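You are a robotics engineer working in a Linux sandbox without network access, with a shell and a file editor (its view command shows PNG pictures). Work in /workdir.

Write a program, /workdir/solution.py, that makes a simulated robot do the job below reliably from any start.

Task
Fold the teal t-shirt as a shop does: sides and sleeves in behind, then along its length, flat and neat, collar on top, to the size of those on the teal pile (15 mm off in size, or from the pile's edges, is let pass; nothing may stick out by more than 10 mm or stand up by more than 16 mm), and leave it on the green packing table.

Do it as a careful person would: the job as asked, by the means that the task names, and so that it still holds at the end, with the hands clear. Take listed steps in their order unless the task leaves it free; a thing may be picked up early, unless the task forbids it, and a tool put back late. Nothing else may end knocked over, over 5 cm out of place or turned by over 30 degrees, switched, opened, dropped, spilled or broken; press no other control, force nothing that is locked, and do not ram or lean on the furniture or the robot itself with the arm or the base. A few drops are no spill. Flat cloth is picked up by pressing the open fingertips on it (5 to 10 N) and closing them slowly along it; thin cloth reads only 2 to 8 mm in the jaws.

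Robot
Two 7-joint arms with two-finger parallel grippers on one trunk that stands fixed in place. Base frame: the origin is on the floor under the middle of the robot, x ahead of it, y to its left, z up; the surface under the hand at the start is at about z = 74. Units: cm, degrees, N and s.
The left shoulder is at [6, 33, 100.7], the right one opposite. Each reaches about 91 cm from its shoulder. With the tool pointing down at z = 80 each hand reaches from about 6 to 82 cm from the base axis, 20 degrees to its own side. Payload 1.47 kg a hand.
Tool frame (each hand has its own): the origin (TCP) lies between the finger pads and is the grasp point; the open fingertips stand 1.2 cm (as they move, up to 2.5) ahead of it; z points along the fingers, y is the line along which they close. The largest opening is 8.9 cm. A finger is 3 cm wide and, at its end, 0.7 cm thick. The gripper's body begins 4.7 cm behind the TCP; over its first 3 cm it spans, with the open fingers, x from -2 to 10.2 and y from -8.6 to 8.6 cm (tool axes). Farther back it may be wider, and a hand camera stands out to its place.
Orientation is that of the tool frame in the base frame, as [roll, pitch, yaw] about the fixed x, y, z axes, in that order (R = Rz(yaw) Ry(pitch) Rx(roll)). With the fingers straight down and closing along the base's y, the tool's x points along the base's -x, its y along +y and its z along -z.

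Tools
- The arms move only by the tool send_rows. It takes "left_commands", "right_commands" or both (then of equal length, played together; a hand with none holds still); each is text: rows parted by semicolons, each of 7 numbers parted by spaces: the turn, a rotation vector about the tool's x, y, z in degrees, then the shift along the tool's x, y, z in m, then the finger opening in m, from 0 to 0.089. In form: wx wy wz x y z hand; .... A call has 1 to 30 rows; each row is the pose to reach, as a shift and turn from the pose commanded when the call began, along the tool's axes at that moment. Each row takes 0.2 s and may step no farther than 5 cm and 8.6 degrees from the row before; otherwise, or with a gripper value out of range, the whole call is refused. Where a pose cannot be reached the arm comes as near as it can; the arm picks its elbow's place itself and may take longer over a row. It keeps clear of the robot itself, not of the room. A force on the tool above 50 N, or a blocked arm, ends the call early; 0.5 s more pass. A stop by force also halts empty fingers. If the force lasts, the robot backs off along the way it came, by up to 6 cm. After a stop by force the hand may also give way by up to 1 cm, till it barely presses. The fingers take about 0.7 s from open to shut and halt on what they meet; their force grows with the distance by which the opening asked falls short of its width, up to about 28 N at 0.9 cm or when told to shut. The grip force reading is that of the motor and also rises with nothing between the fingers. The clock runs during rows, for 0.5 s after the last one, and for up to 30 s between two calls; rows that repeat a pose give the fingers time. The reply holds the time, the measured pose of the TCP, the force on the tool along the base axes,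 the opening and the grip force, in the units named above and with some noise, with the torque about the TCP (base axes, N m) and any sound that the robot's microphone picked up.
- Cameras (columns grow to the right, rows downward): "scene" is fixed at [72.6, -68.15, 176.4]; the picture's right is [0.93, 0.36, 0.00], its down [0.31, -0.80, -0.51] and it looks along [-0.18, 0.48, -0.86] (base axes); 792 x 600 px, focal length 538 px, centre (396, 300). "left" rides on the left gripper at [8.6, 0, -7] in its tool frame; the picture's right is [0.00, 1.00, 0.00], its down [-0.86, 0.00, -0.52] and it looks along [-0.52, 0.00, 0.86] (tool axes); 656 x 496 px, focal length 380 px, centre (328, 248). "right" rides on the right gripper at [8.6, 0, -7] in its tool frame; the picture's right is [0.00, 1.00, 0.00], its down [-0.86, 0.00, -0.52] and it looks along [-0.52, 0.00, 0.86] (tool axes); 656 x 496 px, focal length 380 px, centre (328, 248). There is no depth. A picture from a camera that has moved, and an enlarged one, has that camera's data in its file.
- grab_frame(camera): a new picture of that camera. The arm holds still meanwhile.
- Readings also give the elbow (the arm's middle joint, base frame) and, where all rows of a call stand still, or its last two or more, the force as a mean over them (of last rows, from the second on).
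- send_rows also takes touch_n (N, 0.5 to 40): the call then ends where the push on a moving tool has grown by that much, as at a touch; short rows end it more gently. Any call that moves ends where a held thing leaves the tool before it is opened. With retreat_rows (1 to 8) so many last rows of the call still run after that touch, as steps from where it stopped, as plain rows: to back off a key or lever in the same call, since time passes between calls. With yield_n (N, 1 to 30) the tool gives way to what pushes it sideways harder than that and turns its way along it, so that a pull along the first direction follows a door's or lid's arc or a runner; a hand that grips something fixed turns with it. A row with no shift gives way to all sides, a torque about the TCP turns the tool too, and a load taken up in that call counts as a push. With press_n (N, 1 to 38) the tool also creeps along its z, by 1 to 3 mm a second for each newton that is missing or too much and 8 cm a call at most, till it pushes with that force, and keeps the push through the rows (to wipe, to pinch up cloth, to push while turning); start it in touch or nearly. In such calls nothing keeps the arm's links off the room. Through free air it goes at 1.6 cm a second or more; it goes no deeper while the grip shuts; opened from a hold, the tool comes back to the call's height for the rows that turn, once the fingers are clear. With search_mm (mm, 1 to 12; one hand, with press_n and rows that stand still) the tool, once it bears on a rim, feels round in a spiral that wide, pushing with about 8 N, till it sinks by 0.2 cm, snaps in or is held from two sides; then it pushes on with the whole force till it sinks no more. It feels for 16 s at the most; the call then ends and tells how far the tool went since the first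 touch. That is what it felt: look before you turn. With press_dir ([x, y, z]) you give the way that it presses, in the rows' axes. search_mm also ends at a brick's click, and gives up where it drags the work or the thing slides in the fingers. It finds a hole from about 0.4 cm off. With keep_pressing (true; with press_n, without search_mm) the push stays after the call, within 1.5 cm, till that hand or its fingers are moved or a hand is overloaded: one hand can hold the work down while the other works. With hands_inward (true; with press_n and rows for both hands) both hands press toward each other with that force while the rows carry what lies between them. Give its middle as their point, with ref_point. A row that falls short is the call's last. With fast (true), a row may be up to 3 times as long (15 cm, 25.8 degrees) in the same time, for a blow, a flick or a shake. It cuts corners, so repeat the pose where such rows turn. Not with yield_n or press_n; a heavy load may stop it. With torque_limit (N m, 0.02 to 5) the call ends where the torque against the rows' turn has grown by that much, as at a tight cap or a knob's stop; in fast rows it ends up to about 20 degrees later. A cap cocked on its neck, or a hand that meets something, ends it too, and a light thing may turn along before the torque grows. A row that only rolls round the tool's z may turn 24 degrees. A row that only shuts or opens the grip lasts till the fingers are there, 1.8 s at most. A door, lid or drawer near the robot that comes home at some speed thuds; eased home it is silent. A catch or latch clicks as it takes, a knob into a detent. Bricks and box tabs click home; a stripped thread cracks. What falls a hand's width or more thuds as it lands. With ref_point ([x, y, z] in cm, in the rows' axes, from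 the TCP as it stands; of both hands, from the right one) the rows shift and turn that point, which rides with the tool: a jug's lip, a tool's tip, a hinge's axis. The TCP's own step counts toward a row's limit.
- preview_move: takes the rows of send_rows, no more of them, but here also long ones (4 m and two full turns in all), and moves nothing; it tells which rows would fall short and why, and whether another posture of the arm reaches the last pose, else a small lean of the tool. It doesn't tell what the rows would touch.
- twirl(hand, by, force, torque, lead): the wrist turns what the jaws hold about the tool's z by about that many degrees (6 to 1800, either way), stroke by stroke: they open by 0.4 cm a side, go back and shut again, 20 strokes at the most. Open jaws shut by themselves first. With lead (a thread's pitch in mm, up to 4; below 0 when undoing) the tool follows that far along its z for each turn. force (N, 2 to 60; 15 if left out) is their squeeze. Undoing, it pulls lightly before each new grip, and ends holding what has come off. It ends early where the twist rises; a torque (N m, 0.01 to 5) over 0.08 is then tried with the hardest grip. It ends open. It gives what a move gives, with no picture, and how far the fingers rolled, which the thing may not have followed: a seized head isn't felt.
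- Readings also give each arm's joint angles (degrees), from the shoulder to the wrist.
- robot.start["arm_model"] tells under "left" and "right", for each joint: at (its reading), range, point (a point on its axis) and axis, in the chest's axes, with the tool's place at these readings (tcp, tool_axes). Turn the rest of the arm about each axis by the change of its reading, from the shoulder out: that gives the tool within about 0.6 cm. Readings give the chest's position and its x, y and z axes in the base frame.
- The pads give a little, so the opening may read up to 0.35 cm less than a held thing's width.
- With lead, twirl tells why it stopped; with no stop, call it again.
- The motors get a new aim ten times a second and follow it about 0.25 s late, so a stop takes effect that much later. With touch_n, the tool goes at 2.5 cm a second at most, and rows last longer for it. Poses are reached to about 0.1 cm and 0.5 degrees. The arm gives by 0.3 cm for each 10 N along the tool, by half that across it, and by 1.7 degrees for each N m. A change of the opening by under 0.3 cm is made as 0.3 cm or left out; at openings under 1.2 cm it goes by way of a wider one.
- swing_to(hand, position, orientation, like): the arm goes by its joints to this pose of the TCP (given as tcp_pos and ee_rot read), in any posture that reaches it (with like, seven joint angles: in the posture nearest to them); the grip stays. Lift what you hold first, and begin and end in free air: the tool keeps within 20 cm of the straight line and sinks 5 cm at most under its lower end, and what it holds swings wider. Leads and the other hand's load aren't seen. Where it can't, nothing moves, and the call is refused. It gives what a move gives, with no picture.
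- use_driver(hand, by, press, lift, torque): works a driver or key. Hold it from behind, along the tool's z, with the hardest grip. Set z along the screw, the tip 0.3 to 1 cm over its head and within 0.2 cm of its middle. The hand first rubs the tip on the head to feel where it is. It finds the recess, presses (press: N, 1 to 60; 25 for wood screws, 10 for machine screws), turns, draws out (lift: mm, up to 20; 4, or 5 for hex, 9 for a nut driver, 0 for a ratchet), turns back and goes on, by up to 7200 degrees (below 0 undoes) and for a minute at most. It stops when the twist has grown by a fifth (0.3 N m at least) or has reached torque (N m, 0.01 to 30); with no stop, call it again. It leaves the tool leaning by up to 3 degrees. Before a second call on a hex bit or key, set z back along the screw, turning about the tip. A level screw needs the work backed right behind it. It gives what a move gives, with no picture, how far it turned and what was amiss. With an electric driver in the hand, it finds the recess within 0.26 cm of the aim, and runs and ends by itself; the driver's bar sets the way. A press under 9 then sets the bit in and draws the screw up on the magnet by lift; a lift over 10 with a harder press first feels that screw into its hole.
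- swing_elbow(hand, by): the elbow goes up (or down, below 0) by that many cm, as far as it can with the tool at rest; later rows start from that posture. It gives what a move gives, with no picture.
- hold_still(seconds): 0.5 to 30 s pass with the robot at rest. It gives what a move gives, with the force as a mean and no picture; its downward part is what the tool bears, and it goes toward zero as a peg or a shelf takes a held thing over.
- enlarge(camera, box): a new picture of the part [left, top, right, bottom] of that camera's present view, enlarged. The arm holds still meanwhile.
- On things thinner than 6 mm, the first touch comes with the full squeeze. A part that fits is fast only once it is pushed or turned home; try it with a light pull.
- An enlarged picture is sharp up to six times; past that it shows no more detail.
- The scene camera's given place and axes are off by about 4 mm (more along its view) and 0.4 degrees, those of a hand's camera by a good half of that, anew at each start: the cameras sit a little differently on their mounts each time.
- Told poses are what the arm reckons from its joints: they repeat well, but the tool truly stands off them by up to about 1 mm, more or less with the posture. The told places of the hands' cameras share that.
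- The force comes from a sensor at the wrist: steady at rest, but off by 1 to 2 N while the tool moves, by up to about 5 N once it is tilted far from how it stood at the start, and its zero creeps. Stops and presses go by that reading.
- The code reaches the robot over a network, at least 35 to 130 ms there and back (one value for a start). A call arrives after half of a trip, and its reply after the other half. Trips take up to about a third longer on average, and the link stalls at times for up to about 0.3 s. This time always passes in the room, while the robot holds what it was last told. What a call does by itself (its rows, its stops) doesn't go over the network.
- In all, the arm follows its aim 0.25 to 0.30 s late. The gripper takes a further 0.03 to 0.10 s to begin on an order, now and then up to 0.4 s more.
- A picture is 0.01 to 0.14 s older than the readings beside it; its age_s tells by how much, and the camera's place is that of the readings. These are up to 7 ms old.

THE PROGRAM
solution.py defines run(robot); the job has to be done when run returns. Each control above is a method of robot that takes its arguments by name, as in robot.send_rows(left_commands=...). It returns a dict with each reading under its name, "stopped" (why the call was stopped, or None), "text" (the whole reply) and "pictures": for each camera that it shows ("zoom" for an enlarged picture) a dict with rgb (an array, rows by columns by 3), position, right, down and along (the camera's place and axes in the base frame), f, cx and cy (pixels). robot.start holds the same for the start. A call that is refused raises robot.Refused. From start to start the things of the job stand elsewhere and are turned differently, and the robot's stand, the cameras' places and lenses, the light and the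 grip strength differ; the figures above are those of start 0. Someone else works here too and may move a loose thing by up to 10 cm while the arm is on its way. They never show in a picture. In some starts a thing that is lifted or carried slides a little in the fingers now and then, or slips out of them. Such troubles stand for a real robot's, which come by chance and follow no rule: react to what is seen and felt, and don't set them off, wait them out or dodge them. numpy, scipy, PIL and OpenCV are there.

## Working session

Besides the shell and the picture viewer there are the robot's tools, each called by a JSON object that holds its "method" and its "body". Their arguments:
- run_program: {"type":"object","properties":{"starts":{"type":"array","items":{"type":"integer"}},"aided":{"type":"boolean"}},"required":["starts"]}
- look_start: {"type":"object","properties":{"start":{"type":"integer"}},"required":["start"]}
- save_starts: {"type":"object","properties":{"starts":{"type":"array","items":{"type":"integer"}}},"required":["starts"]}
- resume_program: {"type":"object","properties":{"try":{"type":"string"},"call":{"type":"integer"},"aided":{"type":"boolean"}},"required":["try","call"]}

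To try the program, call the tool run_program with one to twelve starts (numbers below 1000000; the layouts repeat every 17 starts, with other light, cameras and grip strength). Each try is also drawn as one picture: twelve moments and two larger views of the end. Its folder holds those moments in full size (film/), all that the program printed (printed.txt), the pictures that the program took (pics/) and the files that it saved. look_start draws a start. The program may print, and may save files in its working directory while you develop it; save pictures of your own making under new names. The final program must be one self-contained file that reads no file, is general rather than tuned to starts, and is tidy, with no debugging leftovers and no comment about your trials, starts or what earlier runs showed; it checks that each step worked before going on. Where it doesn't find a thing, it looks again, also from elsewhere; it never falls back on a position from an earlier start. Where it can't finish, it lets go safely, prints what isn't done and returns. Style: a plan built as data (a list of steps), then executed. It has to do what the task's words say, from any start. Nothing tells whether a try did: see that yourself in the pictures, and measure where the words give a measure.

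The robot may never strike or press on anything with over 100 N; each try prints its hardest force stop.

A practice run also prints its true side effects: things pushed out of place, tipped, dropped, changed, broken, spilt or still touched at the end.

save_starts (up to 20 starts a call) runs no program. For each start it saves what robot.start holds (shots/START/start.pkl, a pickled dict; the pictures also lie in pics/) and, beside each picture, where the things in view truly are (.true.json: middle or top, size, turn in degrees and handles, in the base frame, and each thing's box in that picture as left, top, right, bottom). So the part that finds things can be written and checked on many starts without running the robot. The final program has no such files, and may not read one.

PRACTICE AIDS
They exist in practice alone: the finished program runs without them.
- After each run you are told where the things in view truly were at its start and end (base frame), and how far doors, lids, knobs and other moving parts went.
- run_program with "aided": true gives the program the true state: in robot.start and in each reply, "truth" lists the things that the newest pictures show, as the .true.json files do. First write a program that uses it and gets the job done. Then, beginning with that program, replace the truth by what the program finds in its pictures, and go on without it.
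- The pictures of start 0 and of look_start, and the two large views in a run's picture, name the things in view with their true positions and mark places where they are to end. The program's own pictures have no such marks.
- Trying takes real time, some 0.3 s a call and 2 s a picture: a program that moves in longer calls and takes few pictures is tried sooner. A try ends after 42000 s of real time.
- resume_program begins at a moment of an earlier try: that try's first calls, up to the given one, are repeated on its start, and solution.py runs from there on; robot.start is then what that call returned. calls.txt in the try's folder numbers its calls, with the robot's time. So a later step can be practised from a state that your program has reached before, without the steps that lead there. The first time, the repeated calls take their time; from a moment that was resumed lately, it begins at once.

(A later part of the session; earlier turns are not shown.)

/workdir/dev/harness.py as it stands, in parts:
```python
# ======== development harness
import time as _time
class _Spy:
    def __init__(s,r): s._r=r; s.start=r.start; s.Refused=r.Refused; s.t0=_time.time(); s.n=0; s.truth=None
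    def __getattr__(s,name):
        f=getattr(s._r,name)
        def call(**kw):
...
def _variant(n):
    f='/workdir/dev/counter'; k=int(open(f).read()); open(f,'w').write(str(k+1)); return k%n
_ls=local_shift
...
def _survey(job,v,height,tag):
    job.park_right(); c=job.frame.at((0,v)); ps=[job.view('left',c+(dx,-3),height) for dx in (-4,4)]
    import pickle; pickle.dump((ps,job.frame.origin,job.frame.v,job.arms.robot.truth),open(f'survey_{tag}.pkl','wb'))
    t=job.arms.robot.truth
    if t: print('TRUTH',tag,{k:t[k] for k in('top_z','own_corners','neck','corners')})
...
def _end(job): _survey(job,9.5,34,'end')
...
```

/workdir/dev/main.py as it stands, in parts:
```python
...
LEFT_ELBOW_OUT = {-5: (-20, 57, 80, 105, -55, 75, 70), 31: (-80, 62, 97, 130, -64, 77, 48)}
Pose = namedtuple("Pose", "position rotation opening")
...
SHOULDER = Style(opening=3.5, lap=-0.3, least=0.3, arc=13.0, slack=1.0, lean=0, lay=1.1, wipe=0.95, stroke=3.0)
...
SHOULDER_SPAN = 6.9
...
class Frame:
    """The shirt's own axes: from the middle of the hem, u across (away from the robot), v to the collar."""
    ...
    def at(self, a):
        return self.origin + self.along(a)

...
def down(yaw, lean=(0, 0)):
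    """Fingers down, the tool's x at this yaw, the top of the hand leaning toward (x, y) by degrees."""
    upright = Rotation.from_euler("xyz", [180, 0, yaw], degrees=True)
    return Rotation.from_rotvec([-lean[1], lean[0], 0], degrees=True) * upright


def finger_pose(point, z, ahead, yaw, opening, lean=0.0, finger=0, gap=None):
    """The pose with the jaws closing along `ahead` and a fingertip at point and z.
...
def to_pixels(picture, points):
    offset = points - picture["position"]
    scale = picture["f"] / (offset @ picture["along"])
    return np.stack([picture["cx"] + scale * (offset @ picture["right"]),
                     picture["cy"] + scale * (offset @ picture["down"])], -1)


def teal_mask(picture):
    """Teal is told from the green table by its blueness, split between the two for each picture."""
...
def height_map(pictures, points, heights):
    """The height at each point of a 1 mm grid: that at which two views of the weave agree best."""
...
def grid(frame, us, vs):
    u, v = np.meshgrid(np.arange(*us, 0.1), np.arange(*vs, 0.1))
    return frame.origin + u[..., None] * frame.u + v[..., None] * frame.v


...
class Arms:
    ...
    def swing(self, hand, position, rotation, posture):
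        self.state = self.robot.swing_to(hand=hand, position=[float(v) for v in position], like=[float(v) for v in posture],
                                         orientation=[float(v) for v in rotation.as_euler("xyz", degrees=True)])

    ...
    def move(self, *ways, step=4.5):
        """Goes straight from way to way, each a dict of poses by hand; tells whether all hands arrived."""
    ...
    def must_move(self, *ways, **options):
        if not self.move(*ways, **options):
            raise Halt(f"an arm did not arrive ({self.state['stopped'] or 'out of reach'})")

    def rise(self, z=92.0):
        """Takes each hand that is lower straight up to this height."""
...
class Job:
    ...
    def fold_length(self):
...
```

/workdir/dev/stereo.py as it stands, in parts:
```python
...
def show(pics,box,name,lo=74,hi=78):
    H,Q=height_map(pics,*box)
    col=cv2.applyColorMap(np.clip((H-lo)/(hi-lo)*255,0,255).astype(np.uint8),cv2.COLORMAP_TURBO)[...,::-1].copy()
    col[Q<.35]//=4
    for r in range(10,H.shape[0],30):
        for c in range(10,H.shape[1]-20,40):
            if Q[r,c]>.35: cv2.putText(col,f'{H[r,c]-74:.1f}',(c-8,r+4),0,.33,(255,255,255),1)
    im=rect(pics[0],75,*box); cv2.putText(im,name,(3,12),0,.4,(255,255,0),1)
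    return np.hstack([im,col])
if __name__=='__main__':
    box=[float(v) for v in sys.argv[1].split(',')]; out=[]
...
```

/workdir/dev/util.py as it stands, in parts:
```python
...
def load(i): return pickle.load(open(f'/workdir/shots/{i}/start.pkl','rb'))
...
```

{"method": "run_program", "body": {"starts": [0,1,2,5], "aided": true}}

```text
start 0: the program ran to its end; ended at 86 s after 60 calls; force stops 0; side effects: none; picture: runs/010_start0/film.png
truly, at the start (base frame, cm): green packing table top [52.5, 8.0, 74.0], turned 90.0 degrees; teal t-shirt middle [47.7, 12.5, 74.2], its own corners (two of the hem, then the upper outer ends) [[34.4, 34.2, 74.2], [64.4, 31.7, 74.3], [69.8, 0.5, 74.3], [23.9, 4.4, 74.3]], the middle of its top edge [46.1, -5.4, 74.2], 100% lying open; folded teal t-shirt middle [37.1, -25.9, 77.0], turned -77.0 degrees; folded teal t-shirt middle [37.5, -25.0, 75.0], turned -80.0 degrees; yellow polishing cloth middle [68.5, 55.1, 76.3], its own corners [[65.3, 56.3, 74.7], [66.2, 48.7, 74.1], [70.3, 59.1, 78.3], [73.0, 68.9, 73.7]], 22% lying open
truly, at the end (base frame, cm): green packing table top [52.5, 8.0, 74.0], turned 90.0 degrees; teal t-shirt middle [41.8, 20.2, 75.3], its own corners (two of the hem, then the upper outer ends) [[37.6, 30.9, 75.8], [44.5, 30.2, 75.7], [43.1, 22.3, 74.5], [45.5, 20.5, 75.8]], the middle of its top edge [40.8, 28.9, 74.7], 29% lying open; folded teal t-shirt middle [37.1, -25.9, 77.0], turned -77.0 degrees; folded teal t-shirt middle [37.5, -25.0, 75.0], turned -80.0 degrees; white laundry tub middle [68.3, -32.9, 78.2], turned -95.0 degrees
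0.12] edge [34.2 -6.6]
#49 pinch<take t=66.7 real=769 
     l [49.55, -5.11, 77.12] [180, 0, 19] F [-0.1, 0.5, 0.6] gap 3.48 gf 0.0 q [0, 50, 51, 99, -47, 55, 88]
     r [34.79, -5.39, 77.12] [180, 0, 163] F [-0.1, 0.0, 0.7] gap 3.33 gf 0.1 q [59, 9, -15, 144, 5, 27, -123]
#50 pinch<take t=69.0 real=840 
     l [49.04, -3.91, 76.87] [180, 0, 18] F [0.5, -1.8, 5.7] gap 0.45 gf 8.3 q [-3, 48, 51, 102, -46, 53, 88]
     r [35.17, -3.99, 76.88] [180, 0, 163] F [-0.3, -2.8, 7.4] gap 0.33 gf 4.9 q [59, 12, -14, 141, 6, 27, -123]
#51 carry<lift t=70.0 real=879 
     l [48.95, -3.3, 77.79] [-180, 0, 19] F [-0.3, 0.3, 0.1] gap 0.39 gf 6.8 q [-4, 47, 52, 103, -45, 54, 87]
     r [35.06, -3.82, 77.91] [-180, 0, 163] F [0.0, 0.4, 0.1] gap 0.33 gf 4.7 q [60, 10, -14, 141, 4, 29, -121]
#52 carry<fold t=74.7 real=1021 
     l [48.42, 25.57, 78.82] [-180, 0, -17] F [0.0, 0.6, 0.2] gap 0.39 gf 6.7 q [-64, 41, 75, 133, -55, 50, 32]
     r [35.05, 25.51, 78.74] [-180, 0, -161] F [0.0, 0.1, 0.6] gap 0.27 gf 4.3 q [66, 48, -3, 77, 3, 55, -136]
#53 release<fold t=76.8 real=1063 
     l [50.04, 30.64, 82.98] [180, 0, -17] F [0.0, 0.1, -0.2] gap 3.0 gf 0.2 q [-75, 39, 82, 130, -50, 55, 21]
     r [33.28, 30.47, 83.08] [-180, 0, -161] F [0.0, 0.2, 0.0] gap 2.97 gf 0.1 q [68, 54, -2, 58, 1, 68, -132]
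#54 rise<clear_away t=78.0 real=1065 
     l [50.06, 30.68, 92.01] [180, 0, -17] F [0.3, 0.7, -0.3] gap 3.0 gf 0.0 q [-85, 38, 98, 125, -41, 67, 17]
     r [30.38, 23.84, 91.74] [-180, 0, -161] F [-0.4, -0.4, -0.6] gap 2.97 gf 0.1 q [70, 31, -4, 82, 2, 67, -133]
#55 park_right<_survey t=80.0 real=1067 
     r [40.0, -25.04, 99.97] [180, 0, 90] F [0.1, 0.3, 0.5] gap 2.97 gf 0.2 q [36, -26, -19, 135, -9, 70, -68]
#56 view<_survey t=83.0 real=1070 
     l [37.69, 15.92, 98.0] [180, -22, 90] F [0.3, 0.4, -0.3] gap 3.0 gf 0.0 q [20, -12, 18, 127, -14, 78, 132]
#57 view<_survey t=84.2 real=1071 
     l [37.74, 15.92, 98.02] [-180, -22, 90] F [0.4, 0.4, -0.2] gap 8.85 gf 0.0 q [20, -11, 18, 126, -14, 79, 132]
#58 grab_frame left ['view', '_survey']
#59 view<_survey t=85.6 real=1073 
     l [45.8, 16.04, 97.96] [-180, -22, 90] F [0.2, 0.4, -0.3] gap 8.85 gf 0.0 q [17, 2, 16, 113, -19, 79, 129]
#60 grab_frame left ['view', '_survey']
TRUTH end {'top_z': 77.5, 'own_corners': [[37.6, 30.9, 75.8], [44.5, 30.2, 75.7], [43.1, 22.3, 74.5], [45.5, 20.5, 75.8]], 'neck': [40.8, 28.9, 74.7], 'corners': [[33.0, 31.0, 74.2], [32.9, 12.1, 75.1], [50.1, 11.9, 75.8], [50.2, 30.7, 74.8]]}
The shirt is folded.

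start 1: the program ran to its end; ended at 95 s after 65 calls; force stops 0; side effects: none; picture: runs/010_start1/film.png
truly, at the start (base frame, cm): green packing table top [52.5, 8.0, 74.0], turned 90.0 degrees; teal t-shirt middle [47.7, 13.5, 74.2], its own corners (two of the hem, then the upper outer ends) [[63.5, -6.4, 74.2], [33.5, -7.6, 74.3], [24.3, 22.7, 74.3], [70.3, 24.5, 74.3]], the middle of its top edge [47.0, 31.5, 74.2], 100% lying open; folded teal t-shirt middle [36.7, -23.6, 77.0], turned -89.0 degrees; folded teal t-shirt middle [37.3, -23.1, 75.0], turned -91.0 degrees; white laundry tub middle [63.9, -28.4, 78.2], turned -85.0 degrees; yellow polishing cloth middle [68.5, 55.1, 76.3], its own corners [[65.3, 56.3, 74.7], [66.2, 48.7, 74.1], [70.3, 59.1, 78.3], [73.0, 68.9, 73.7]], 22% lying open
truly, at the end (base frame, cm): green packing table top [52.5, 8.0, 74.0], turned 90.0 degrees; teal t-shirt middle [42.1, 2.1, 75.3], its own corners (two of the hem, then the upper outer ends) [[45.9, -7.0, 75.5], [38.1, -6.8, 74.8], [45.4, 2.7, 75.7], [38.7, -0.3, 75.1]], the middle of its top edge [41.1, -7.2, 74.8], 28% lying open; folded teal t-shirt middle [36.7, -23.6, 77.0], turned -89.0 degrees; folded teal t-shirt middle [37.3, -23.1, 75.0], turned -91.0 degrees; white laundry tub middle [63.9, -28.4, 78.2], turned -85.0 degrees
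0, -74, 68, 35]
#52 hover<take t=74.1 real=870 
     l [49.08, 28.07, 86.3] [180, 0, -19] F [0.0, -0.1, -0.7] gap 3.8 gf 0.0 q [-76, 60, 96, 128, -62, 75, 32]
#53 grab_frame left ['take', 'fold_length']
  shift [-0.59 -0.67] edge [50.3 30. ]
#54 pinch<take t=75.7 real=911 
     l [48.93, 27.22, 76.99] [180, 0, -19] F [0.3, -0.3, -0.3] gap 3.8 gf 0.1 q [-69, 64, 82, 130, -74, 67, 36]
#55 pinch<take t=78.1 real=989 
     l [48.6, 25.64, 76.88] [-180, 0, -19] F [1.0, 3.0, 7.4] gap 0.61 gf 9.5 q [-67, 63, 81, 131, -75, 66, 39]
#56 carry<lift t=79.4 real=1026 
     l [48.18, 25.51, 77.79] [180, 0, -19] F [-0.4, 0.3, -0.8] gap 0.43 gf 28.5 q [-68, 63, 83, 131, -72, 67, 38]
     r [35.14, 27.22, 77.56] [-180, 0, -163] F [0.1, -0.3, 0.1] gap 0.43 gf 27.8 q [60, 53, 7, 70, -7, 58, -130]
#57 carry<fold t=84.2 real=1143 
     l [47.84, 0.16, 78.88] [180, 0, 17] F [-0.2, 0.0, 0.7] gap 0.41 gf 27.9 q [-20, 55, 69, 109, -60, 62, 92]
     r [34.96, -1.25, 78.78] [180, 0, 161] F [0.3, -0.9, 1.8] gap 0.41 gf 28.1 q [46, 11, 2, 137, -1, 32, -113]
#58 release<fold t=86.3 real=1174 
     l [49.39, -4.89, 82.97] [-180, 0, 17] F [0.1, 0.1, -0.9] gap 2.99 gf 0.0 q [-11, 56, 70, 97, -56, 69, 91]
     r [33.02, -6.26, 83.01] [180, 0, 161] F [0.0, -0.3, -0.2] gap 3.04 gf 0.0 q [43, -3, 2, 146, 0, 37, -117]
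#59 rise<clear_away t=88.4 real=1181 
     l [49.45, -4.91, 91.97] [-180, 0, 17] F [0.1, 0.0, -0.7] gap 2.99 gf 0.0 q [-12, 50, 76, 92, -49, 78, 88]
     r [33.04, -6.15, 91.9] [180, 0, 161] F [0.1, -0.4, -0.1] gap 3.04 gf 0.1 q [47, -14, -2, 140, 0, 54, -116]
#60 park_right<_survey t=90.1 real=1183 
     r [40.07, -25.08, 100.0] [180, 0, 90] F [-0.3, -0.4, 0.1] gap 3.04 gf 0.0 q [36, -26, -20, 135, -9, 70, -68]
#61 view<_survey t=92.5 real=1185 
     l [37.84, -3.96, 98.03] [-180, -22, 90] F [0.3, -0.1, 0.0] gap 2.99 gf 0.1 q [54, 18, 1, 91, -12, 90, 148]
#62 view<_survey t=93.8 real=1186 
     l [37.83, -3.95, 97.95] [180, -22, 90] F [-0.1, 0.0, -0.4] gap 8.87 gf 0.1 q [54, 18, 1, 91, -12, 90, 148]
#63 grab_frame left ['view', '_survey']
#64 view<_survey t=95.2 real=1188 
     l [45.9, -3.96, 98.0] [180, -22, 90] F [0.4, 0.1, -0.5] gap 8.87 gf 0.1 q [50, 29, -2, 75, -14, 93, 141]
#65 grab_frame left ['view', '_survey']
TRUTH end {'top_z': 78.0, 'own_corners': [[45.9, -7.0, 75.5], [38.1, -6.8, 74.8], [45.4, 2.7, 75.7], [38.7, -0.3, 75.1]], 'neck': [41.1, -7.2, 74.8], 'corners': [[32.8, -6.3, 75.3], [50.4, -7.5, 74.5], [51.3, 9.9, 75.2], [34.3, 10.5, 76.4]]}
The shirt is folded.

start 2: the program ran to its end; ended at 94 s after 65 calls; force stops 0; side effects: none; picture: runs/010_start2/film.png
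truly, at the start (base frame, cm): green packing table top [52.4, 8.0, 74.0], turned 90.0 degrees; teal t-shirt middle [47.7, 12.6, 74.2], its own corners (two of the hem, then the upper outer ends) [[31.3, 31.9, 74.2], [61.3, 34.0, 74.3], [71.4, 4.0, 74.3], [25.5, 0.8, 74.3]], the middle of its top edge [49.0, -5.4, 74.2], 100% lying open; folded teal t-shirt middle [35.6, -23.6, 77.0], turned -99.0 degrees; folded teal t-shirt middle [36.0, -23.2, 75.0], turned -102.0 degrees; yellow polishing cloth middle [68.5, 55.1, 76.3], its own corners [[65.3, 56.4, 74.7], [66.2, 48.8, 74.1], [70.3, 59.1, 78.3], [73.0, 69.0, 73.7]], 22% lying open; white laundry tub middle [65.3, -27.5, 78.2], turned -96.0 degrees
truly, at the end (base frame, cm): green packing table top [52.4, 8.0, 74.0], turned 90.0 degrees; teal t-shirt middle [41.3, 20.5, 75.4], its own corners (two of the hem, then the upper outer ends) [[37.9, 30.6, 75.8], [44.6, 29.5, 75.5], [38.8, 21.6, 74.5], [44.8, 21.3, 75.6]], the middle of its top edge [40.3, 28.7, 75.8], 27% lying open; folded teal t-shirt middle [35.6, -23.6, 77.0], turned -99.0 degrees; folded teal t-shirt middle [36.0, -23.2, 75.0], turned -102.0 degrees; white laundry tub middle [65.3, -27.5, 78.2], turned -96.0 degrees
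hover<take t=70.3 real=802 
     r [34.9, -4.29, 86.38] [-180, 0, 156] F [0.2, -0.1, -0.3] gap 3.8 gf 0.1 q [58, -3, -13, 139, -1, 44, -110]
#53 grab_frame right ['take', 'fold_length']
  shift [0.19 1.26] edge [33.9 -6.4]
#54 pinch<take t=71.8 real=854 
     r [35.05, -3.01, 77.06] [-180, 0, 156] F [-0.1, -0.5, 1.1] gap 3.8 gf 0.1 q [57, 12, -11, 140, 5, 29, -114]
#55 pinch<take t=74.2 real=933 
     r [35.74, -1.55, 76.88] [180, 0, 156] F [-0.5, -2.2, 6.8] gap 0.45 gf 28.7 q [57, 14, -10, 137, 5, 29, -114]
#56 carry<lift t=75.1 real=971 
     l [48.2, -1.86, 77.84] [-180, 0, 28] F [-0.1, -0.2, 0.0] gap 0.53 gf 3.3 q [-6, 44, 52, 107, -44, 52, 96]
     r [35.67, -1.41, 77.85] [-180, 0, 156] F [-0.1, -0.3, -0.1] gap 0.4 gf 27.8 q [57, 13, -10, 136, 4, 31, -112]
#57 carry<fold t=79.8 real=1096 
     l [47.08, 24.03, 78.79] [-180, 0, -24] F [-0.3, 0.2, 0.7] gap 0.47 gf 2.7 q [-64, 40, 76, 135, -54, 49, 27]
     r [35.07, 22.52, 78.91] [180, 0, -152] F [0.0, -0.1, 0.1] gap 0.4 gf 28.1 q [61, 42, 1, 87, -1, 51, -145]
#58 release<fold t=82.0 real=1134 
     l [49.37, 28.99, 83.06] [-180, 0, -24] F [-0.2, -0.1, 0.2] gap 2.95 gf 0.1 q [-74, 39, 83, 132, -50, 55, 17]
     r [32.47, 27.2, 82.99] [180, 0, -152] F [0.0, -0.1, 0.2] gap 2.95 gf 0.0 q [66, 45, 1, 74, -1, 60, -141]
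#59 rise<clear_away t=83.9 real=1136 
     l [49.46, 28.94, 91.95] [-180, 0, -24] F [-0.2, -0.1, 0.0] gap 2.95 gf 0.0 q [-84, 36, 99, 126, -40, 66, 12]
     r [30.98, 23.77, 91.94] [180, 0, -152] F [0.2, -0.5, -0.1] gap 2.95 gf 0.0 q [64, 32, 2, 82, -1, 67, -141]
#60 park_right<_survey t=87.0 real=1139 
     r [40.01, -24.97, 100.01] [-180, 0, 90] F [0.0, -0.4, -0.3] gap 2.95 gf 0.1 q [35, -26, -19, 135, -8, 70, -69]
#61 view<_survey t=90.8 real=1143 
     l [37.05, 15.72, 98.02] [180, -22, 90] F [0.0, -0.1, 0.4] gap 2.95 gf 0.0 q [20, -13, 18, 127, -14, 79, 132]
#62 view<_survey t=92.0 real=1144 
     l [37.16, 15.77, 97.92] [180, -22, 90] F [0.1, -0.5, 0.4] gap 8.88 gf 0.0 q [20, -12, 18, 127, -14, 79, 132]
#63 grab_frame left ['view', '_survey']
#64 view<_survey t=93.5 real=1146 
     l [45.07, 15.82, 98.02] [-180, -22, 90] F [0.1, -0.1, 0.3] gap 8.88 gf 0.0 q [17, 0, 16, 114, -19, 78, 129]
#65 grab_frame left ['view', '_survey']
TRUTH end {'top_z': 78.7, 'own_corners': [[37.9, 30.6, 75.8], [44.6, 29.5, 75.5], [38.8, 21.6, 74.5], [44.8, 21.3, 75.6]], 'neck': [40.3, 28.7, 75.8], 'corners': [[33.0, 30.9, 74.2], [33.1, 13.0, 75.2], [50.1, 12.7, 76.3], [49.3, 30.6, 74.3]]}
The shirt is folded.

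start 5: the program ran to its end; ended at 88 s after 60 calls; force stops 0; side effects: none; picture: runs/010_start5/film.png
truly, at the start (base frame, cm): green packing table top [52.4, 8.0, 74.0], turned 90.0 degrees; teal t-shirt middle [47.7, 13.5, 74.2], its own corners (two of the hem, then the upper outer ends) [[61.5, -7.9, 74.2], [31.5, -6.1, 74.3], [25.3, 25.0, 74.3], [71.3, 22.2, 74.3]], the middle of its top edge [48.8, 31.5, 74.2], 100% lying open; folded teal t-shirt middle [36.9, -24.3, 77.0], turned -83.0 degrees; folded teal t-shirt middle [37.4, -23.4, 75.0], turned -85.0 degrees; yellow polishing cloth middle [68.5, 55.1, 76.3], its own corners [[65.3, 56.4, 74.7], [66.2, 48.8, 74.1], [70.3, 59.1, 78.3], [73.0, 69.0, 73.7]], 22% lying open; white laundry tub middle [66.3, -25.9, 78.2], turned -84.0 degrees
truly, at the end (base frame, cm): green packing table top [52.4, 8.0, 74.0], turned 90.0 degrees; teal t-shirt middle [41.7, 3.3, 75.2], its own corners (two of the hem, then the upper outer ends) [[43.1, -5.5, 75.6], [37.1, -6.5, 75.5], [46.1, 2.6, 75.9], [46.4, 2.3, 74.9]], the middle of its top edge [40.9, -5.8, 75.3], 27% lying open; folded teal t-shirt middle [36.9, -24.3, 77.0], turned -83.0 degrees; folded teal t-shirt middle [37.4, -23.4, 75.0], turned -85.0 degrees; white laundry tub middle [66.3, -25.9, 78.2], turned -84.0 degrees
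4 -0.05] edge [33.9 29.7]
#49 pinch<take t=68.0 real=1007 
     l [49.61, 28.53, 77.16] [180, 0, -26] F [0.2, 0.1, 0.3] gap 3.52 gf 0.1 q [-71, 66, 82, 129, -75, 69, 28]
     r [34.83, 28.31, 77.17] [180, 0, -154] F [0.0, -0.3, 0.1] gap 3.41 gf 0.0 q [60, 55, 8, 67, -7, 58, -137]
#50 pinch<take t=70.4 real=1073 
     l [49.0, 27.23, 76.85] [-180, 0, -27] F [0.9, 2.8, 7.8] gap 0.4 gf 7.1 q [-70, 65, 82, 130, -76, 68, 30]
     r [35.51, 27.29, 76.82] [180, 0, -155] F [-0.6, 1.5, 6.4] gap 0.48 gf 7.2 q [59, 54, 8, 70, -8, 56, -138]
#51 carry<lift t=71.2 real=1093 
     l [48.69, 27.1, 77.82] [180, 0, -27] F [0.3, 0.3, 0.4] gap 0.35 gf 6.1 q [-70, 65, 84, 130, -74, 69, 29]
     r [35.46, 26.63, 77.63] [-180, 0, -154] F [0.2, -0.5, -0.3] gap 0.48 gf 6.4 q [58, 52, 8, 72, -8, 57, -138]
#52 carry<fold t=75.9 real=1180 
     l [48.39, -0.71, 78.8] [-180, 0, 25] F [0.4, 0.1, 1.0] gap 0.33 gf 4.9 q [-17, 55, 68, 107, -59, 62, 100]
     r [35.37, -0.22, 78.88] [-180, 0, 153] F [0.3, -0.3, 0.7] gap 0.44 gf 6.1 q [47, 12, 1, 135, -1, 33, -104]
#53 release<fold t=78.7 real=1211 
     l [50.73, -5.2, 82.94] [-180, 0, 25] F [0.2, 0.2, 0.1] gap 2.99 gf 0.0 q [-9, 56, 68, 94, -56, 70, 98]
     r [33.08, -4.89, 82.96] [180, 0, 153] F [0.2, -0.3, -0.4] gap 2.97 gf 0.1 q [44, -2, 2, 144, 1, 38, -108]
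#54 rise<clear_away t=80.7 real=1213 
     l [50.77, -5.31, 92.02] [-180, 0, 25] F [0.2, 0.2, 0.0] gap 2.99 gf 0.0 q [-10, 51, 74, 88, -49, 79, 94]
     r [33.05, -4.84, 91.84] [180, 0, 153] F [0.2, -0.4, 0.0] gap 2.97 gf 0.0 q [48, -12, -2, 138, 0, 54, -107]
#55 park_right<_survey t=83.0 real=1214 
     r [39.96, -24.97, 99.99] [180, 0, 90] F [0.0, -0.3, -0.1] gap 2.97 gf 0.1 q [37, -26, -20, 135, -10, 70, -68]
#56 view<_survey t=85.3 real=1216 
     l [37.68, -3.51, 97.97] [180, -22, 90] F [0.7, 0.3, -1.0] gap 2.99 gf 0.1 q [55, 17, 1, 92, -12, 89, 147]
#57 view<_survey t=86.5 real=1218 
     l [37.69, -3.52, 98.01] [180, -22, 90] F [0.7, 0.2, -0.7] gap 8.89 gf 0.1 q [55, 17, 1, 92, -12, 89, 148]
#58 grab_frame left ['view', '_survey']
#59 view<_survey t=88.0 real=1219 
     l [45.58, -3.53, 97.91] [-180, -22, 90] F [0.5, 0.3, -0.9] gap 8.89 gf 0.0 q [50, 28, -2, 77, -13, 92, 140]
#60 grab_frame left ['view', '_survey']
TRUTH end {'top_z': 78.5, 'own_corners': [[43.1, -5.5, 75.6], [37.1, -6.5, 75.5], [46.1, 2.6, 75.9], [46.4, 2.3, 74.9]], 'neck': [40.9, -5.8, 75.3], 'corners': [[32.9, 11.5, 74.7], [32.6, -6.6, 75.2], [49.4, -6.4, 74.3], [50.0, 11.9, 75.2]]}
The shirt is folded.
```

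```bash
cd /workdir; ls runs/010_start0; cat > dev/show.py <<'E'
import sys,glob,pickle; sys.path[:0]=['/workdir/dev']
import numpy as np, cv2, main as S
from PIL import Image
def ortho(path,vs):
    ps,o,v,t=pickle.load(open(path,'rb')); F=S.Frame(o,v); G=S.grid(F,(-12,12),vs)
    H=S.height_map(ps,G,np.arange(73.6,79.6,.1)); Z=np.where(np.isnan(H),74.3,H); Z=cv2.medianBlur(Z.astype(np.float32),5)
    G2=cv2.resize(G,None,fx=1.5,fy=1.5); 
    im=cv2.remap(ps[0]['rgb'],(S.to_pixels(ps[0],np.dstack([G2,np.full(G2.shape[:2],75. if vs[1]>30 else 76.)]))-.5).astype(np.float32),None,cv2.INTER_CUBIC)
    m=np.ones(Z.shape,bool)
    for p in ps: m&=cv2.remap(cv2.morphologyEx(S.teal_mask(p),cv2.MORPH_CLOSE,np.ones((45,45),np.uint8)),(S.to_pixels(p,np.dstack([G,np.full(Z.shape,75.)]))-.5).astype(np.float32),None,cv2.INTER_NEAREST)>0
    col=cv2.applyColorMap(np.clip((Z-74)/4.5*255,0,255).astype(np.uint8),cv2.COLORMAP_TURBO)[...,::-1].copy(); col[np.isnan(H)]//=3; col[~m]=30
    col=cv2.resize(col,None,fx=1.5,fy=1.5)
    for r in range(35,Z.shape[0],30):
        for c in range(45,Z.shape[1]-30,30):
            if m[r,c] and not np.isnan(H[r,c]): cv2.putText(col,f'{H[r,c]-74:.1f}',(int(c*1.5)-9,int(r*1.5)+4),0,.36,(0,0,0),1)
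    im=np.clip(im*(150/np.percentile(im[...,1],70)),0,255).astype(np.uint8)
    cv2.putText(im,path.split('/')[3]+(f" top {t['top_z']}" if t else ''),(3,14),0,.5,(255,255,0),1)
    return np.vstack([im,col]) if vs[1]<30 else np.hstack([im[:,30:-30],col[:,30:-30]])
if __name__=='__main__':
    tag=sys.argv[1]; out=[]
    for a in sys.argv[2:]:
        for run in sorted(glob.glob(f'/workdir/runs/{a}')):
            for f in sorted(glob.glob(f'{run}/survey_{tag}*.pkl')): out.append(ortho(f,(-2,42) if tag=='strip' else (-3,22)))
    n=min(len(out),3 if tag=='strip' and len(out)!=4 else 2 if tag=='strip' else 5); out+=[out[0]*0]*(-len(out)%n)
    Image.fromarray(np.vstack([np.hstack(out[i:i+n]) for i in range(0,len(out),n)])).save(f'/workdir/pics/{tag}.png')
E
python3 dev/show.py strip '010*'; python3 dev/show.py end '010*'; for r in runs/010*; do echo $r; grep -h "pile\|^OUT\|shift" $r/printed.txt | tr '\n' '|' | sed 's/|OUT/\nOUT/g; s/  */ /g'; echo; grep -A2 "pinch<take" $r/printed.txt | grep -o "^ *[lr] \|gap [0-9.]*" | tr -d '\n' | sed 's/  */ /g; s/ [lr] gap [34]\.[0-9]*//g; s/ [lr] gap 2\.[0-9]*//g'; echo; done
```

```text
calls.txt
film
film.png
pics
printed.txt
solution.py
survey_end.pkl
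survey_strip.pkl
runs/010_start0
#4 view<measure_pile t=4.5 real=6 |#5 grab_frame right ['view', 'measure_pile']|#6 view<measure_pile t=5.9 real=7 |#7 grab_frame right ['view', 'measure_pile']|#8 view<measure_pile t=7.2 real=9 |#9 grab_frame right ['view', 'measure_pile']|Those on the pile measure 17.5 x 19.0 cm.| shift [-0.06 -0.21] edge [34.3 32.4]| shift [ 0.21 -0.23] edge [25.2 8.5]
OUT near [9.1, 9.1, 9.1, 9.0, 8.8, 8.6, 8.5, 8.4, 8.4] far [15.5, 15.5, 15.4, 15.3, 15.2, 21.1, 23.9, 20.2, 14.2] v [-0.4 39.8] area 993| shift [ 0.06 -0.12] edge [57. 29.]| shift [-0.12 -0.14] edge [63.6 4.5]
OUT near [8.2, 8.2, 8.3, 8.5, 8.4, 8.3, 8.4, 8.4, 8.4] far [9.4, 9.4, 9.3, 9.3, 9.1, 8.9, 8.9, 8.8, 8.3] v [-0.7 39.8] area 672| shift [-0.04 -0.27] edge [50. -6.2]| shift [ 0.1 -0.12] edge [34.2 -6.6]|
 l gap 0.51 r gap 0.48 l gap 0.51 r gap 0.39 l gap 0.45 r gap 0.33
runs/010_start1
#4 view<measure_pile t=4.7 real=5 |#5 grab_frame right ['view', 'measure_pile']|#6 view<measure_pile t=6.2 real=7 |#7 grab_frame right ['view', 'measure_pile']|#8 view<measure_pile t=7.5 real=9 |#9 grab_frame right ['view', 'measure_pile']|Those on the pile measure 17.5 x 19.0 cm.| shift [-0.1 -0.01] edge [25.7 18.5]| shift [-0.25 -0.02] edge [33.6 -5.4]
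OUT near [9.1, 9.0, 8.9, 8.7, 8.5, 8.5, 8.3, 8.3, 8.2] far [14.5, 14.7, 14.7, 14.8, 14.8, 21.2, 23.4, 18.8, 12.6] v [-0.6 39.5] area 967| shift [-0.14 -0.09] edge [63.3 18.9]| shift [0.05 0.01] edge [56.1 -5.4]
OUT near [8.1, 8.3, 8.3, 8.3, 8.1, 8.2, 8.2, 8.0, 8.0] far [9.4, 9.4, 9.3, 9.2, 9.0, 8.9, 8.9, 8.7, 8.6] v [-0.6 39.5] area 664| shift [-0.42 0.2 ] edge [50.3 30. ]| shift [-0.1 -0.07] edge [34.4 30.4]| shift [-0.59 -0.67] edge [50.3 30. ]|
 l gap 0.52 r gap 0.52 l gap 0.49 r gap 0.52 l gap 0.29 r gap 0.52 l gap 0.61
runs/010_start2
#4 view<measure_pile t=4.7 real=5 |#5 grab_frame right ['view', 'measure_pile']|#6 view<measure_pile t=6.2 real=6 |#7 grab_frame right ['view', 'measure_pile']|#8 view<measure_pile t=7.4 real=8 |#9 grab_frame right ['view', 'measure_pile']|Those on the pile measure 17.5 x 19.0 cm.| shift [ 0.02 -0.14] edge [31.3 30.1]| shift [ 0.4 -0.1] edge [26.1 5.1]
OUT near [9.3, 9.3, 9.1, 9.1, 8.9, 8.7, 8.5, 8.5, 8.5] far [15.4, 15.3, 15.3, 15.2, 15.1, 21.1, 23.7, 19.9, 14.0] v [-0.4 39.8] area 989| shift [ 0.16 -0.17] edge [56.9 28.8]| shift [ 0.04 -0.1 ] edge [63.4 4.5]
OUT near [8.1, 8.2, 8.2, 8.3, 8.2, 8.1, 8.2, 8.1, 8.2] far [7.7, 7.9, 8.2, 8.5, 8.4, 8.6, 8.3, 8.0, 7.7] v [-0.6 39.6] area 631| shift [-0.06 0.07] edge [49.8 -4.8]| shift [ 0.05 -0.01] edge [33.9 -6.4]| shift [0.19 1.26] edge [33.9 -6.4]|
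 l gap 0.55 r gap 0.47 l gap 0.47 r gap 0.55 l gap 0.55 r gap 0.2 r gap 0.45
runs/010_start5
#4 view<measure_pile t=4.5 real=5 |#5 grab_frame right ['view', 'measure_pile']|#6 view<measure_pile t=6.0 real=7 |#7 grab_frame right ['view', 'measure_pile']|#8 view<measure_pile t=7.3 real=8 |#9 grab_frame right ['view', 'measure_pile']|Those on the pile measure 17.5 x 18.9 cm.| shift [0.14 0.15] edge [26.1 20.7]| shift [-0.18 -0.36] edge [31.7 -4. ]
OUT near [9.0, 9.0, 8.9, 8.9, 8.8, 8.6, 8.4, 8.4, 8.4] far [15.4, 15.3, 15.2, 15.2, 15.0, 20.7, 23.4, 20.2, 14.0] v [-0.4 39.9] area 977| shift [0.21 0.05] edge [63.2 19.9]| shift [ 0.13 -0.45] edge [56.9 -4.4]
OUT near [8.0, 8.0, 8.2, 8.3, 8.1, 8.1, 7.9, 7.9, 7.9] far [8.5, 8.7, 8.9, 8.8, 8.5, 8.3, 8.2, 8.0, 8.0] v [-0.6 39.5] area 636| shift [0.2 0.14] edge [50. 29.7]| shift [ 0.34 -0.05] edge [33.9 29.7]|
 l gap 0.4 r gap 0.44 l gap 0.44 r gap 0.4 l gap 0.4 r gap 0.48
```

View /workdir/pics/strip.png

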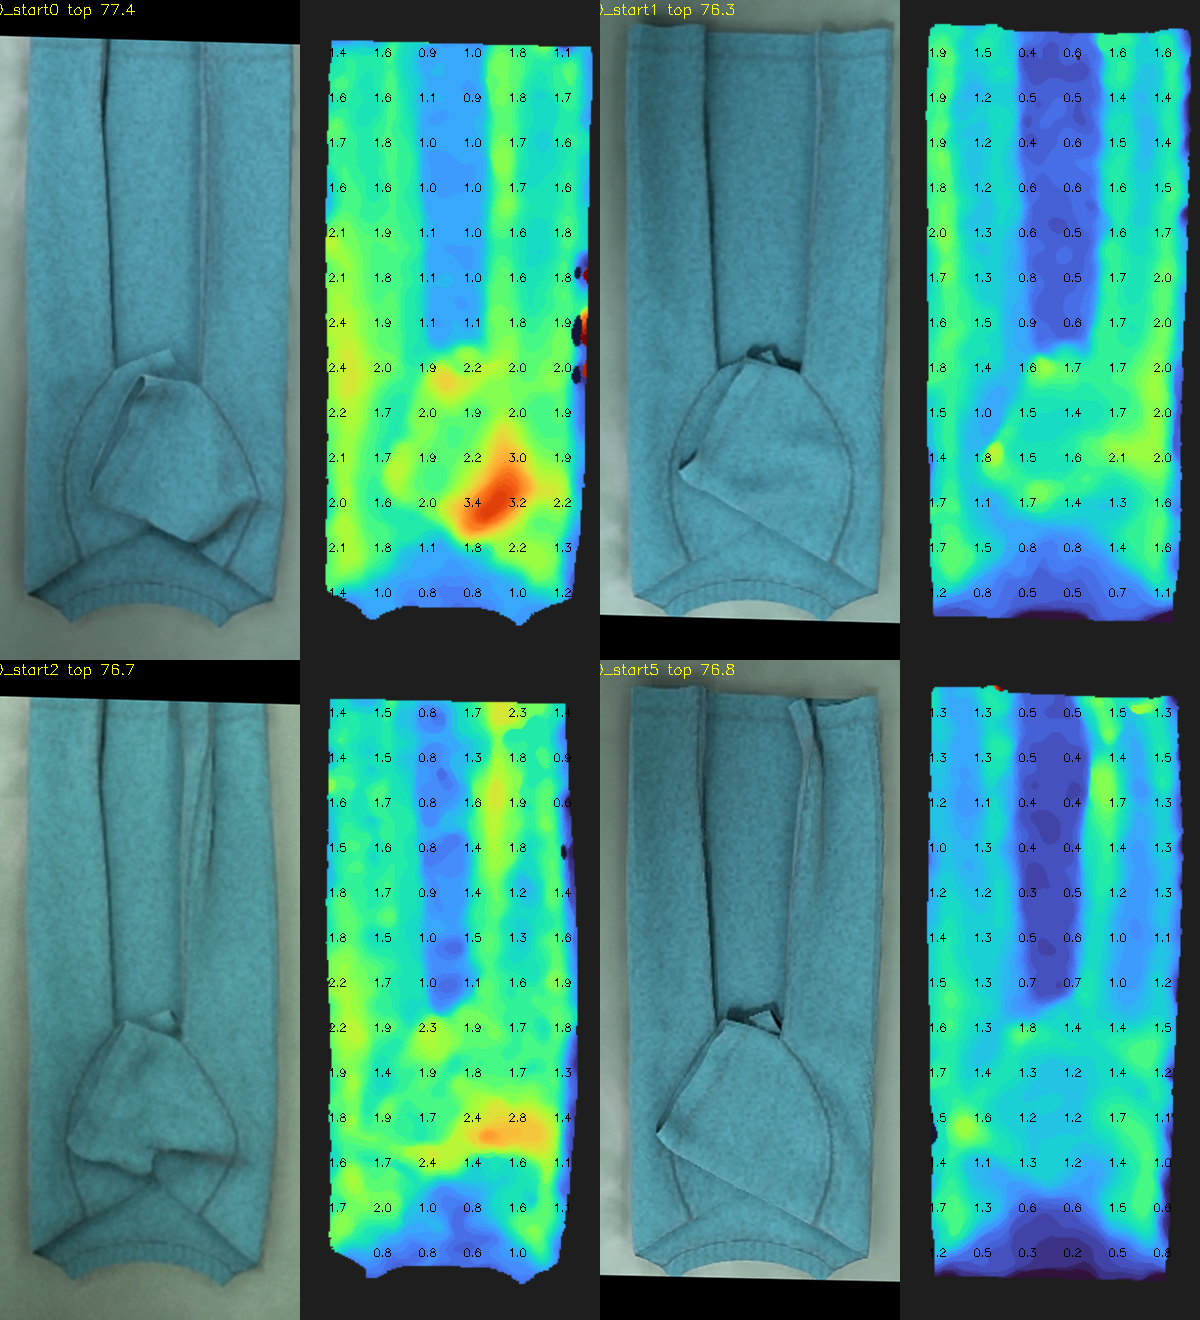

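View /workdir/pics/end.png

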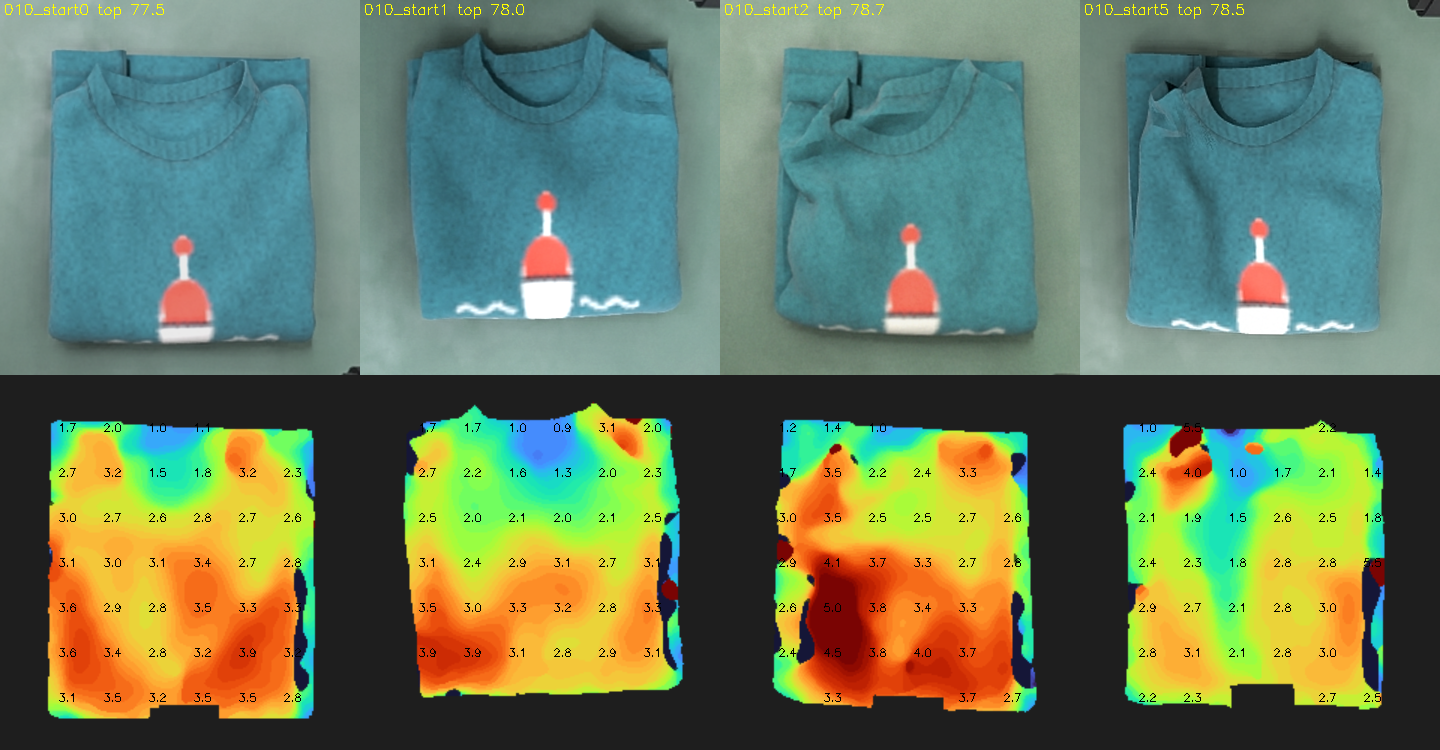

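```bash
cd /workdir; python3 - <<'E'
s=open('dev/harness.py').read()
s=s.replace("import time as _time\n","import time as _time\n_log=open('log.txt','w',buffering=1)\n_print=print\ndef print(*a): _print(*a,file=_log)\n")
s+='''
def _resume(robot,origin,v):
    job=Job(_Spy(robot)); job.frame=Frame(origin,v); job.width=17.5; job.pile_size=(17.5,19.); job.pile_edge=-14
    return job
def _back_to_back(job,vv):
    x,y=job.frame.at((7,vv))
    job.arms.rise()
    job.arms.swing("left", (x + 4, y, 94), down(0), [np.interp(y, list(LEFT_ELBOW_OUT), j) for j in zip(*LEFT_ELBOW_OUT.values())])
    job.arms.must_move({"right": Pose(np.array([*job.frame.at((-9,vv)), 92]), down(180), 3.)})
'''
open('dev/harness.py','w').write(s)
E
grep -n "_survey\|fold_length" runs/010_start1/printed.txt | head -20
cat > dev/e9.py <<'E'
def _pat(job):
    F=job.frame; _back_to_back(job,15)
    P=lambda u,v,z:{h:finger_pose(F.at((s*u,v)),z,F.v,y,2.4) for h,s,y in (('left',1,0),('right',-1,180))}
    job.arms.move(P(6.8,15,80))
    for v,z in ((15.5,75.5),(10,75.5),(3,75.3)):
        job.arms.move(P(6.8,v,78.3),P(6.8,v,76.5),P(6.8,v,z),P(6.8,v,z)); job.arms.move(P(6.8,v,76.5),P(6.8,v,79))
def run(robot):
    global SHOULDER,SHOULDER_SLOPE,SHOULDER_SPAN
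    k=_variant(3); job=_resume(robot,(41.7,-6.9),(0,1)); _print('variant',k)
    SHOULDER_SLOPE=0.; SHOULDER=replace(SHOULDER,least=.12)
    if k==1: SHOULDER=replace(SHOULDER,lap=.6,opening=3.2)
    if k==2: SHOULDER=replace(SHOULDER,lap=-.3,opening=4.4,stroke=4.)
    job.fold_length(); _end(job)
    if k==0: _pat(job); _survey(job,9.5,34,'end2')
E
echo 0 > dev/counter; cat dev/main.py dev/harness.py dev/e9.py > solution.py
```

```text
85:#36 park_right<_survey t=52.8 real=661 
87:#37 view<_survey t=54.6 real=663 
89:#38 view<_survey t=55.8 real=664 
91:#39 grab_frame left ['view', '_survey']
92:#40 view<_survey t=57.3 real=666 
94:#41 grab_frame left ['view', '_survey']
101:#44 fold_length<run t=61.8 real=672 
103:#45 fold_length<run t=65.5 real=675 
108:#47 grab_frame left ['take', 'fold_length']
110:#48 grab_frame right ['take', 'fold_length']
118:#51 take<fold_length t=72.9 real=835 
122:#53 grab_frame left ['take', 'fold_length']
140:#60 park_right<_survey t=90.1 real=1183 
142:#61 view<_survey t=92.5 real=1185 
144:#62 view<_survey t=93.8 real=1186 
146:#63 grab_frame left ['view', '_survey']
147:#64 view<_survey t=95.2 real=1188 
149:#65 grab_frame left ['view', '_survey']
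```

{"method": "resume_program", "body": {"try": "runs/010_start1", "call": 41, "aided": true}}

```text
start 1: the program crashed; ended at 106 s after 31 calls; force stops 0; side effects: none; picture: runs/011_start1/film.png
truly, at the start (base frame, cm): green packing table top [52.5, 8.0, 74.0], turned 90.0 degrees; teal t-shirt middle [47.7, 13.5, 74.2], its own corners (two of the hem, then the upper outer ends) [[63.5, -6.4, 74.2], [33.5, -7.6, 74.3], [24.3, 22.7, 74.3], [70.3, 24.5, 74.3]], the middle of its top edge [47.0, 31.5, 74.2], 100% lying open; folded teal t-shirt middle [36.7, -23.6, 77.0], turned -89.0 degrees; folded teal t-shirt middle [37.3, -23.1, 75.0], turned -91.0 degrees; white laundry tub middle [63.9, -28.4, 78.2], turned -85.0 degrees; yellow polishing cloth middle [68.5, 55.1, 76.3], its own corners [[65.3, 56.3, 74.7], [66.2, 48.7, 74.1], [70.3, 59.1, 78.3], [73.0, 68.9, 73.7]], 22% lying open
truly, at the end (base frame, cm): green packing table top [52.5, 8.0, 74.0], turned 90.0 degrees; teal t-shirt middle [42.4, 2.9, 75.2], its own corners (two of the hem, then the upper outer ends) [[46.0, -6.8, 75.6], [38.5, -6.8, 75.4], [46.9, 1.8, 76.5], [48.3, 2.4, 74.9]], the middle of its top edge [42.1, -6.0, 74.6], 30% lying open; folded teal t-shirt middle [36.7, -23.6, 77.0], turned -89.0 degrees; folded teal t-shirt middle [37.3, -23.1, 75.0], turned -91.0 degrees; white laundry tub middle [63.9, -28.4, 78.2], turned -85.0 degrees
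variant 0
Traceback (most recent call last):
  File "solution.py", line 701, in run
    if k==0: _pat(job); _survey(job,9.5,34,'end2')
                        ~~~~~~~^^^^^^^^^^^^^^^^^^^
  File "solution.py", line 672, in _survey
    job.park_right(); c=job.frame.at((0,v)); ps=[job.view('left',c+(dx,-3),height) for dx in (-4,4)]
                                                 ~~~~~~~~^^^^^^^^^^^^^^^^^^^^^^^^^
  File "solution.py", line 403, in view
    arms.swing(hand, pose.position, pose.rotation, SIDE_BY_SIDE[hand])
    ~~~~~~~~~~^^^^^^^^^^^^^^^^^^^^^^^^^^^^^^^^^^^^^^^^^^^^^^^^^^^^^^^^
  File "solution.py", line 330, in swing
    self.state = self.robot.swing_to(hand=hand, position=[float(v) for v in position], like=[float(v) for v in posture],
                 ~~~~~~~~~~~~~~~~~~~^^^^^^^^^^^^^^^^^^^^^^^^^^^^^^^^^^^^^^^^^^^^^^^^^^^^^^^^^^^^^^^^^^^^^^^^^^^^^^^^^^^^
  File "solution.py", line 643, in call
    L=f(**kw); s.n+=1
Refused: it found no way there; nothing moved
```

{"method": "resume_program", "body": {"try": "runs/010_start1", "call": 41, "aided": true}}

```text
start 1: the program ran to its end; ended at 89 s after 19 calls; force stops 0; side effects: none; picture: runs/012_start1/film.png
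truly, at the start (base frame, cm): green packing table top [52.5, 8.0, 74.0], turned 90.0 degrees; teal t-shirt middle [47.7, 13.5, 74.2], its own corners (two of the hem, then the upper outer ends) [[63.5, -6.4, 74.2], [33.5, -7.6, 74.3], [24.3, 22.7, 74.3], [70.3, 24.5, 74.3]], the middle of its top edge [47.0, 31.5, 74.2], 100% lying open; folded teal t-shirt middle [36.7, -23.6, 77.0], turned -89.0 degrees; folded teal t-shirt middle [37.3, -23.1, 75.0], turned -91.0 degrees; white laundry tub middle [63.9, -28.4, 78.2], turned -85.0 degrees; yellow polishing cloth middle [68.5, 55.1, 76.3], its own corners [[65.3, 56.3, 74.7], [66.2, 48.7, 74.1], [70.3, 59.1, 78.3], [73.0, 68.9, 73.7]], 22% lying open
truly, at the end (base frame, cm): green packing table top [52.5, 8.0, 74.0], turned 90.0 degrees; teal t-shirt middle [41.8, 2.4, 75.3], its own corners (two of the hem, then the upper outer ends) [[45.7, -6.5, 75.7], [38.1, -6.4, 75.3], [46.6, 1.5, 75.9], [43.5, -1.2, 74.5]], the middle of its top edge [41.5, -7.0, 74.8], 27% lying open; folded teal t-shirt middle [36.7, -23.6, 77.0], turned -89.0 degrees; folded teal t-shirt middle [37.3, -23.1, 75.0], turned -91.0 degrees; white laundry tub middle [63.9, -28.4, 78.2], turned -85.0 degrees
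variant 1
```

{"method": "resume_program", "body": {"try": "runs/010_start1", "call": 41, "aided": true}}

```text
start 1: the program ran to its end; ended at 89 s after 19 calls; force stops 0; side effects: none; picture: runs/013_start1/film.png
truly, at the start (base frame, cm): green packing table top [52.5, 8.0, 74.0], turned 90.0 degrees; teal t-shirt middle [47.7, 13.5, 74.2], its own corners (two of the hem, then the upper outer ends) [[63.5, -6.4, 74.2], [33.5, -7.6, 74.3], [24.3, 22.7, 74.3], [70.3, 24.5, 74.3]], the middle of its top edge [47.0, 31.5, 74.2], 100% lying open; folded teal t-shirt middle [36.7, -23.6, 77.0], turned -89.0 degrees; folded teal t-shirt middle [37.3, -23.1, 75.0], turned -91.0 degrees; white laundry tub middle [63.9, -28.4, 78.2], turned -85.0 degrees; yellow polishing cloth middle [68.5, 55.1, 76.3], its own corners [[65.3, 56.3, 74.7], [66.2, 48.7, 74.1], [70.3, 59.1, 78.3], [73.0, 68.9, 73.7]], 22% lying open
truly, at the end (base frame, cm): green packing table top [52.5, 8.0, 74.0], turned 90.0 degrees; teal t-shirt middle [42.0, 2.7, 75.3], its own corners (two of the hem, then the upper outer ends) [[45.9, -6.6, 75.8], [38.5, -6.5, 75.3], [47.0, 1.1, 76.0], [43.0, -1.0, 74.5]], the middle of its top edge [41.3, -6.2, 74.9], 27% lying open; folded teal t-shirt middle [36.7, -23.6, 77.0], turned -89.0 degrees; folded teal t-shirt middle [37.3, -23.1, 75.0], turned -91.0 degrees; white laundry tub middle [63.9, -28.4, 78.2], turned -85.0 degrees
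variant 2
```

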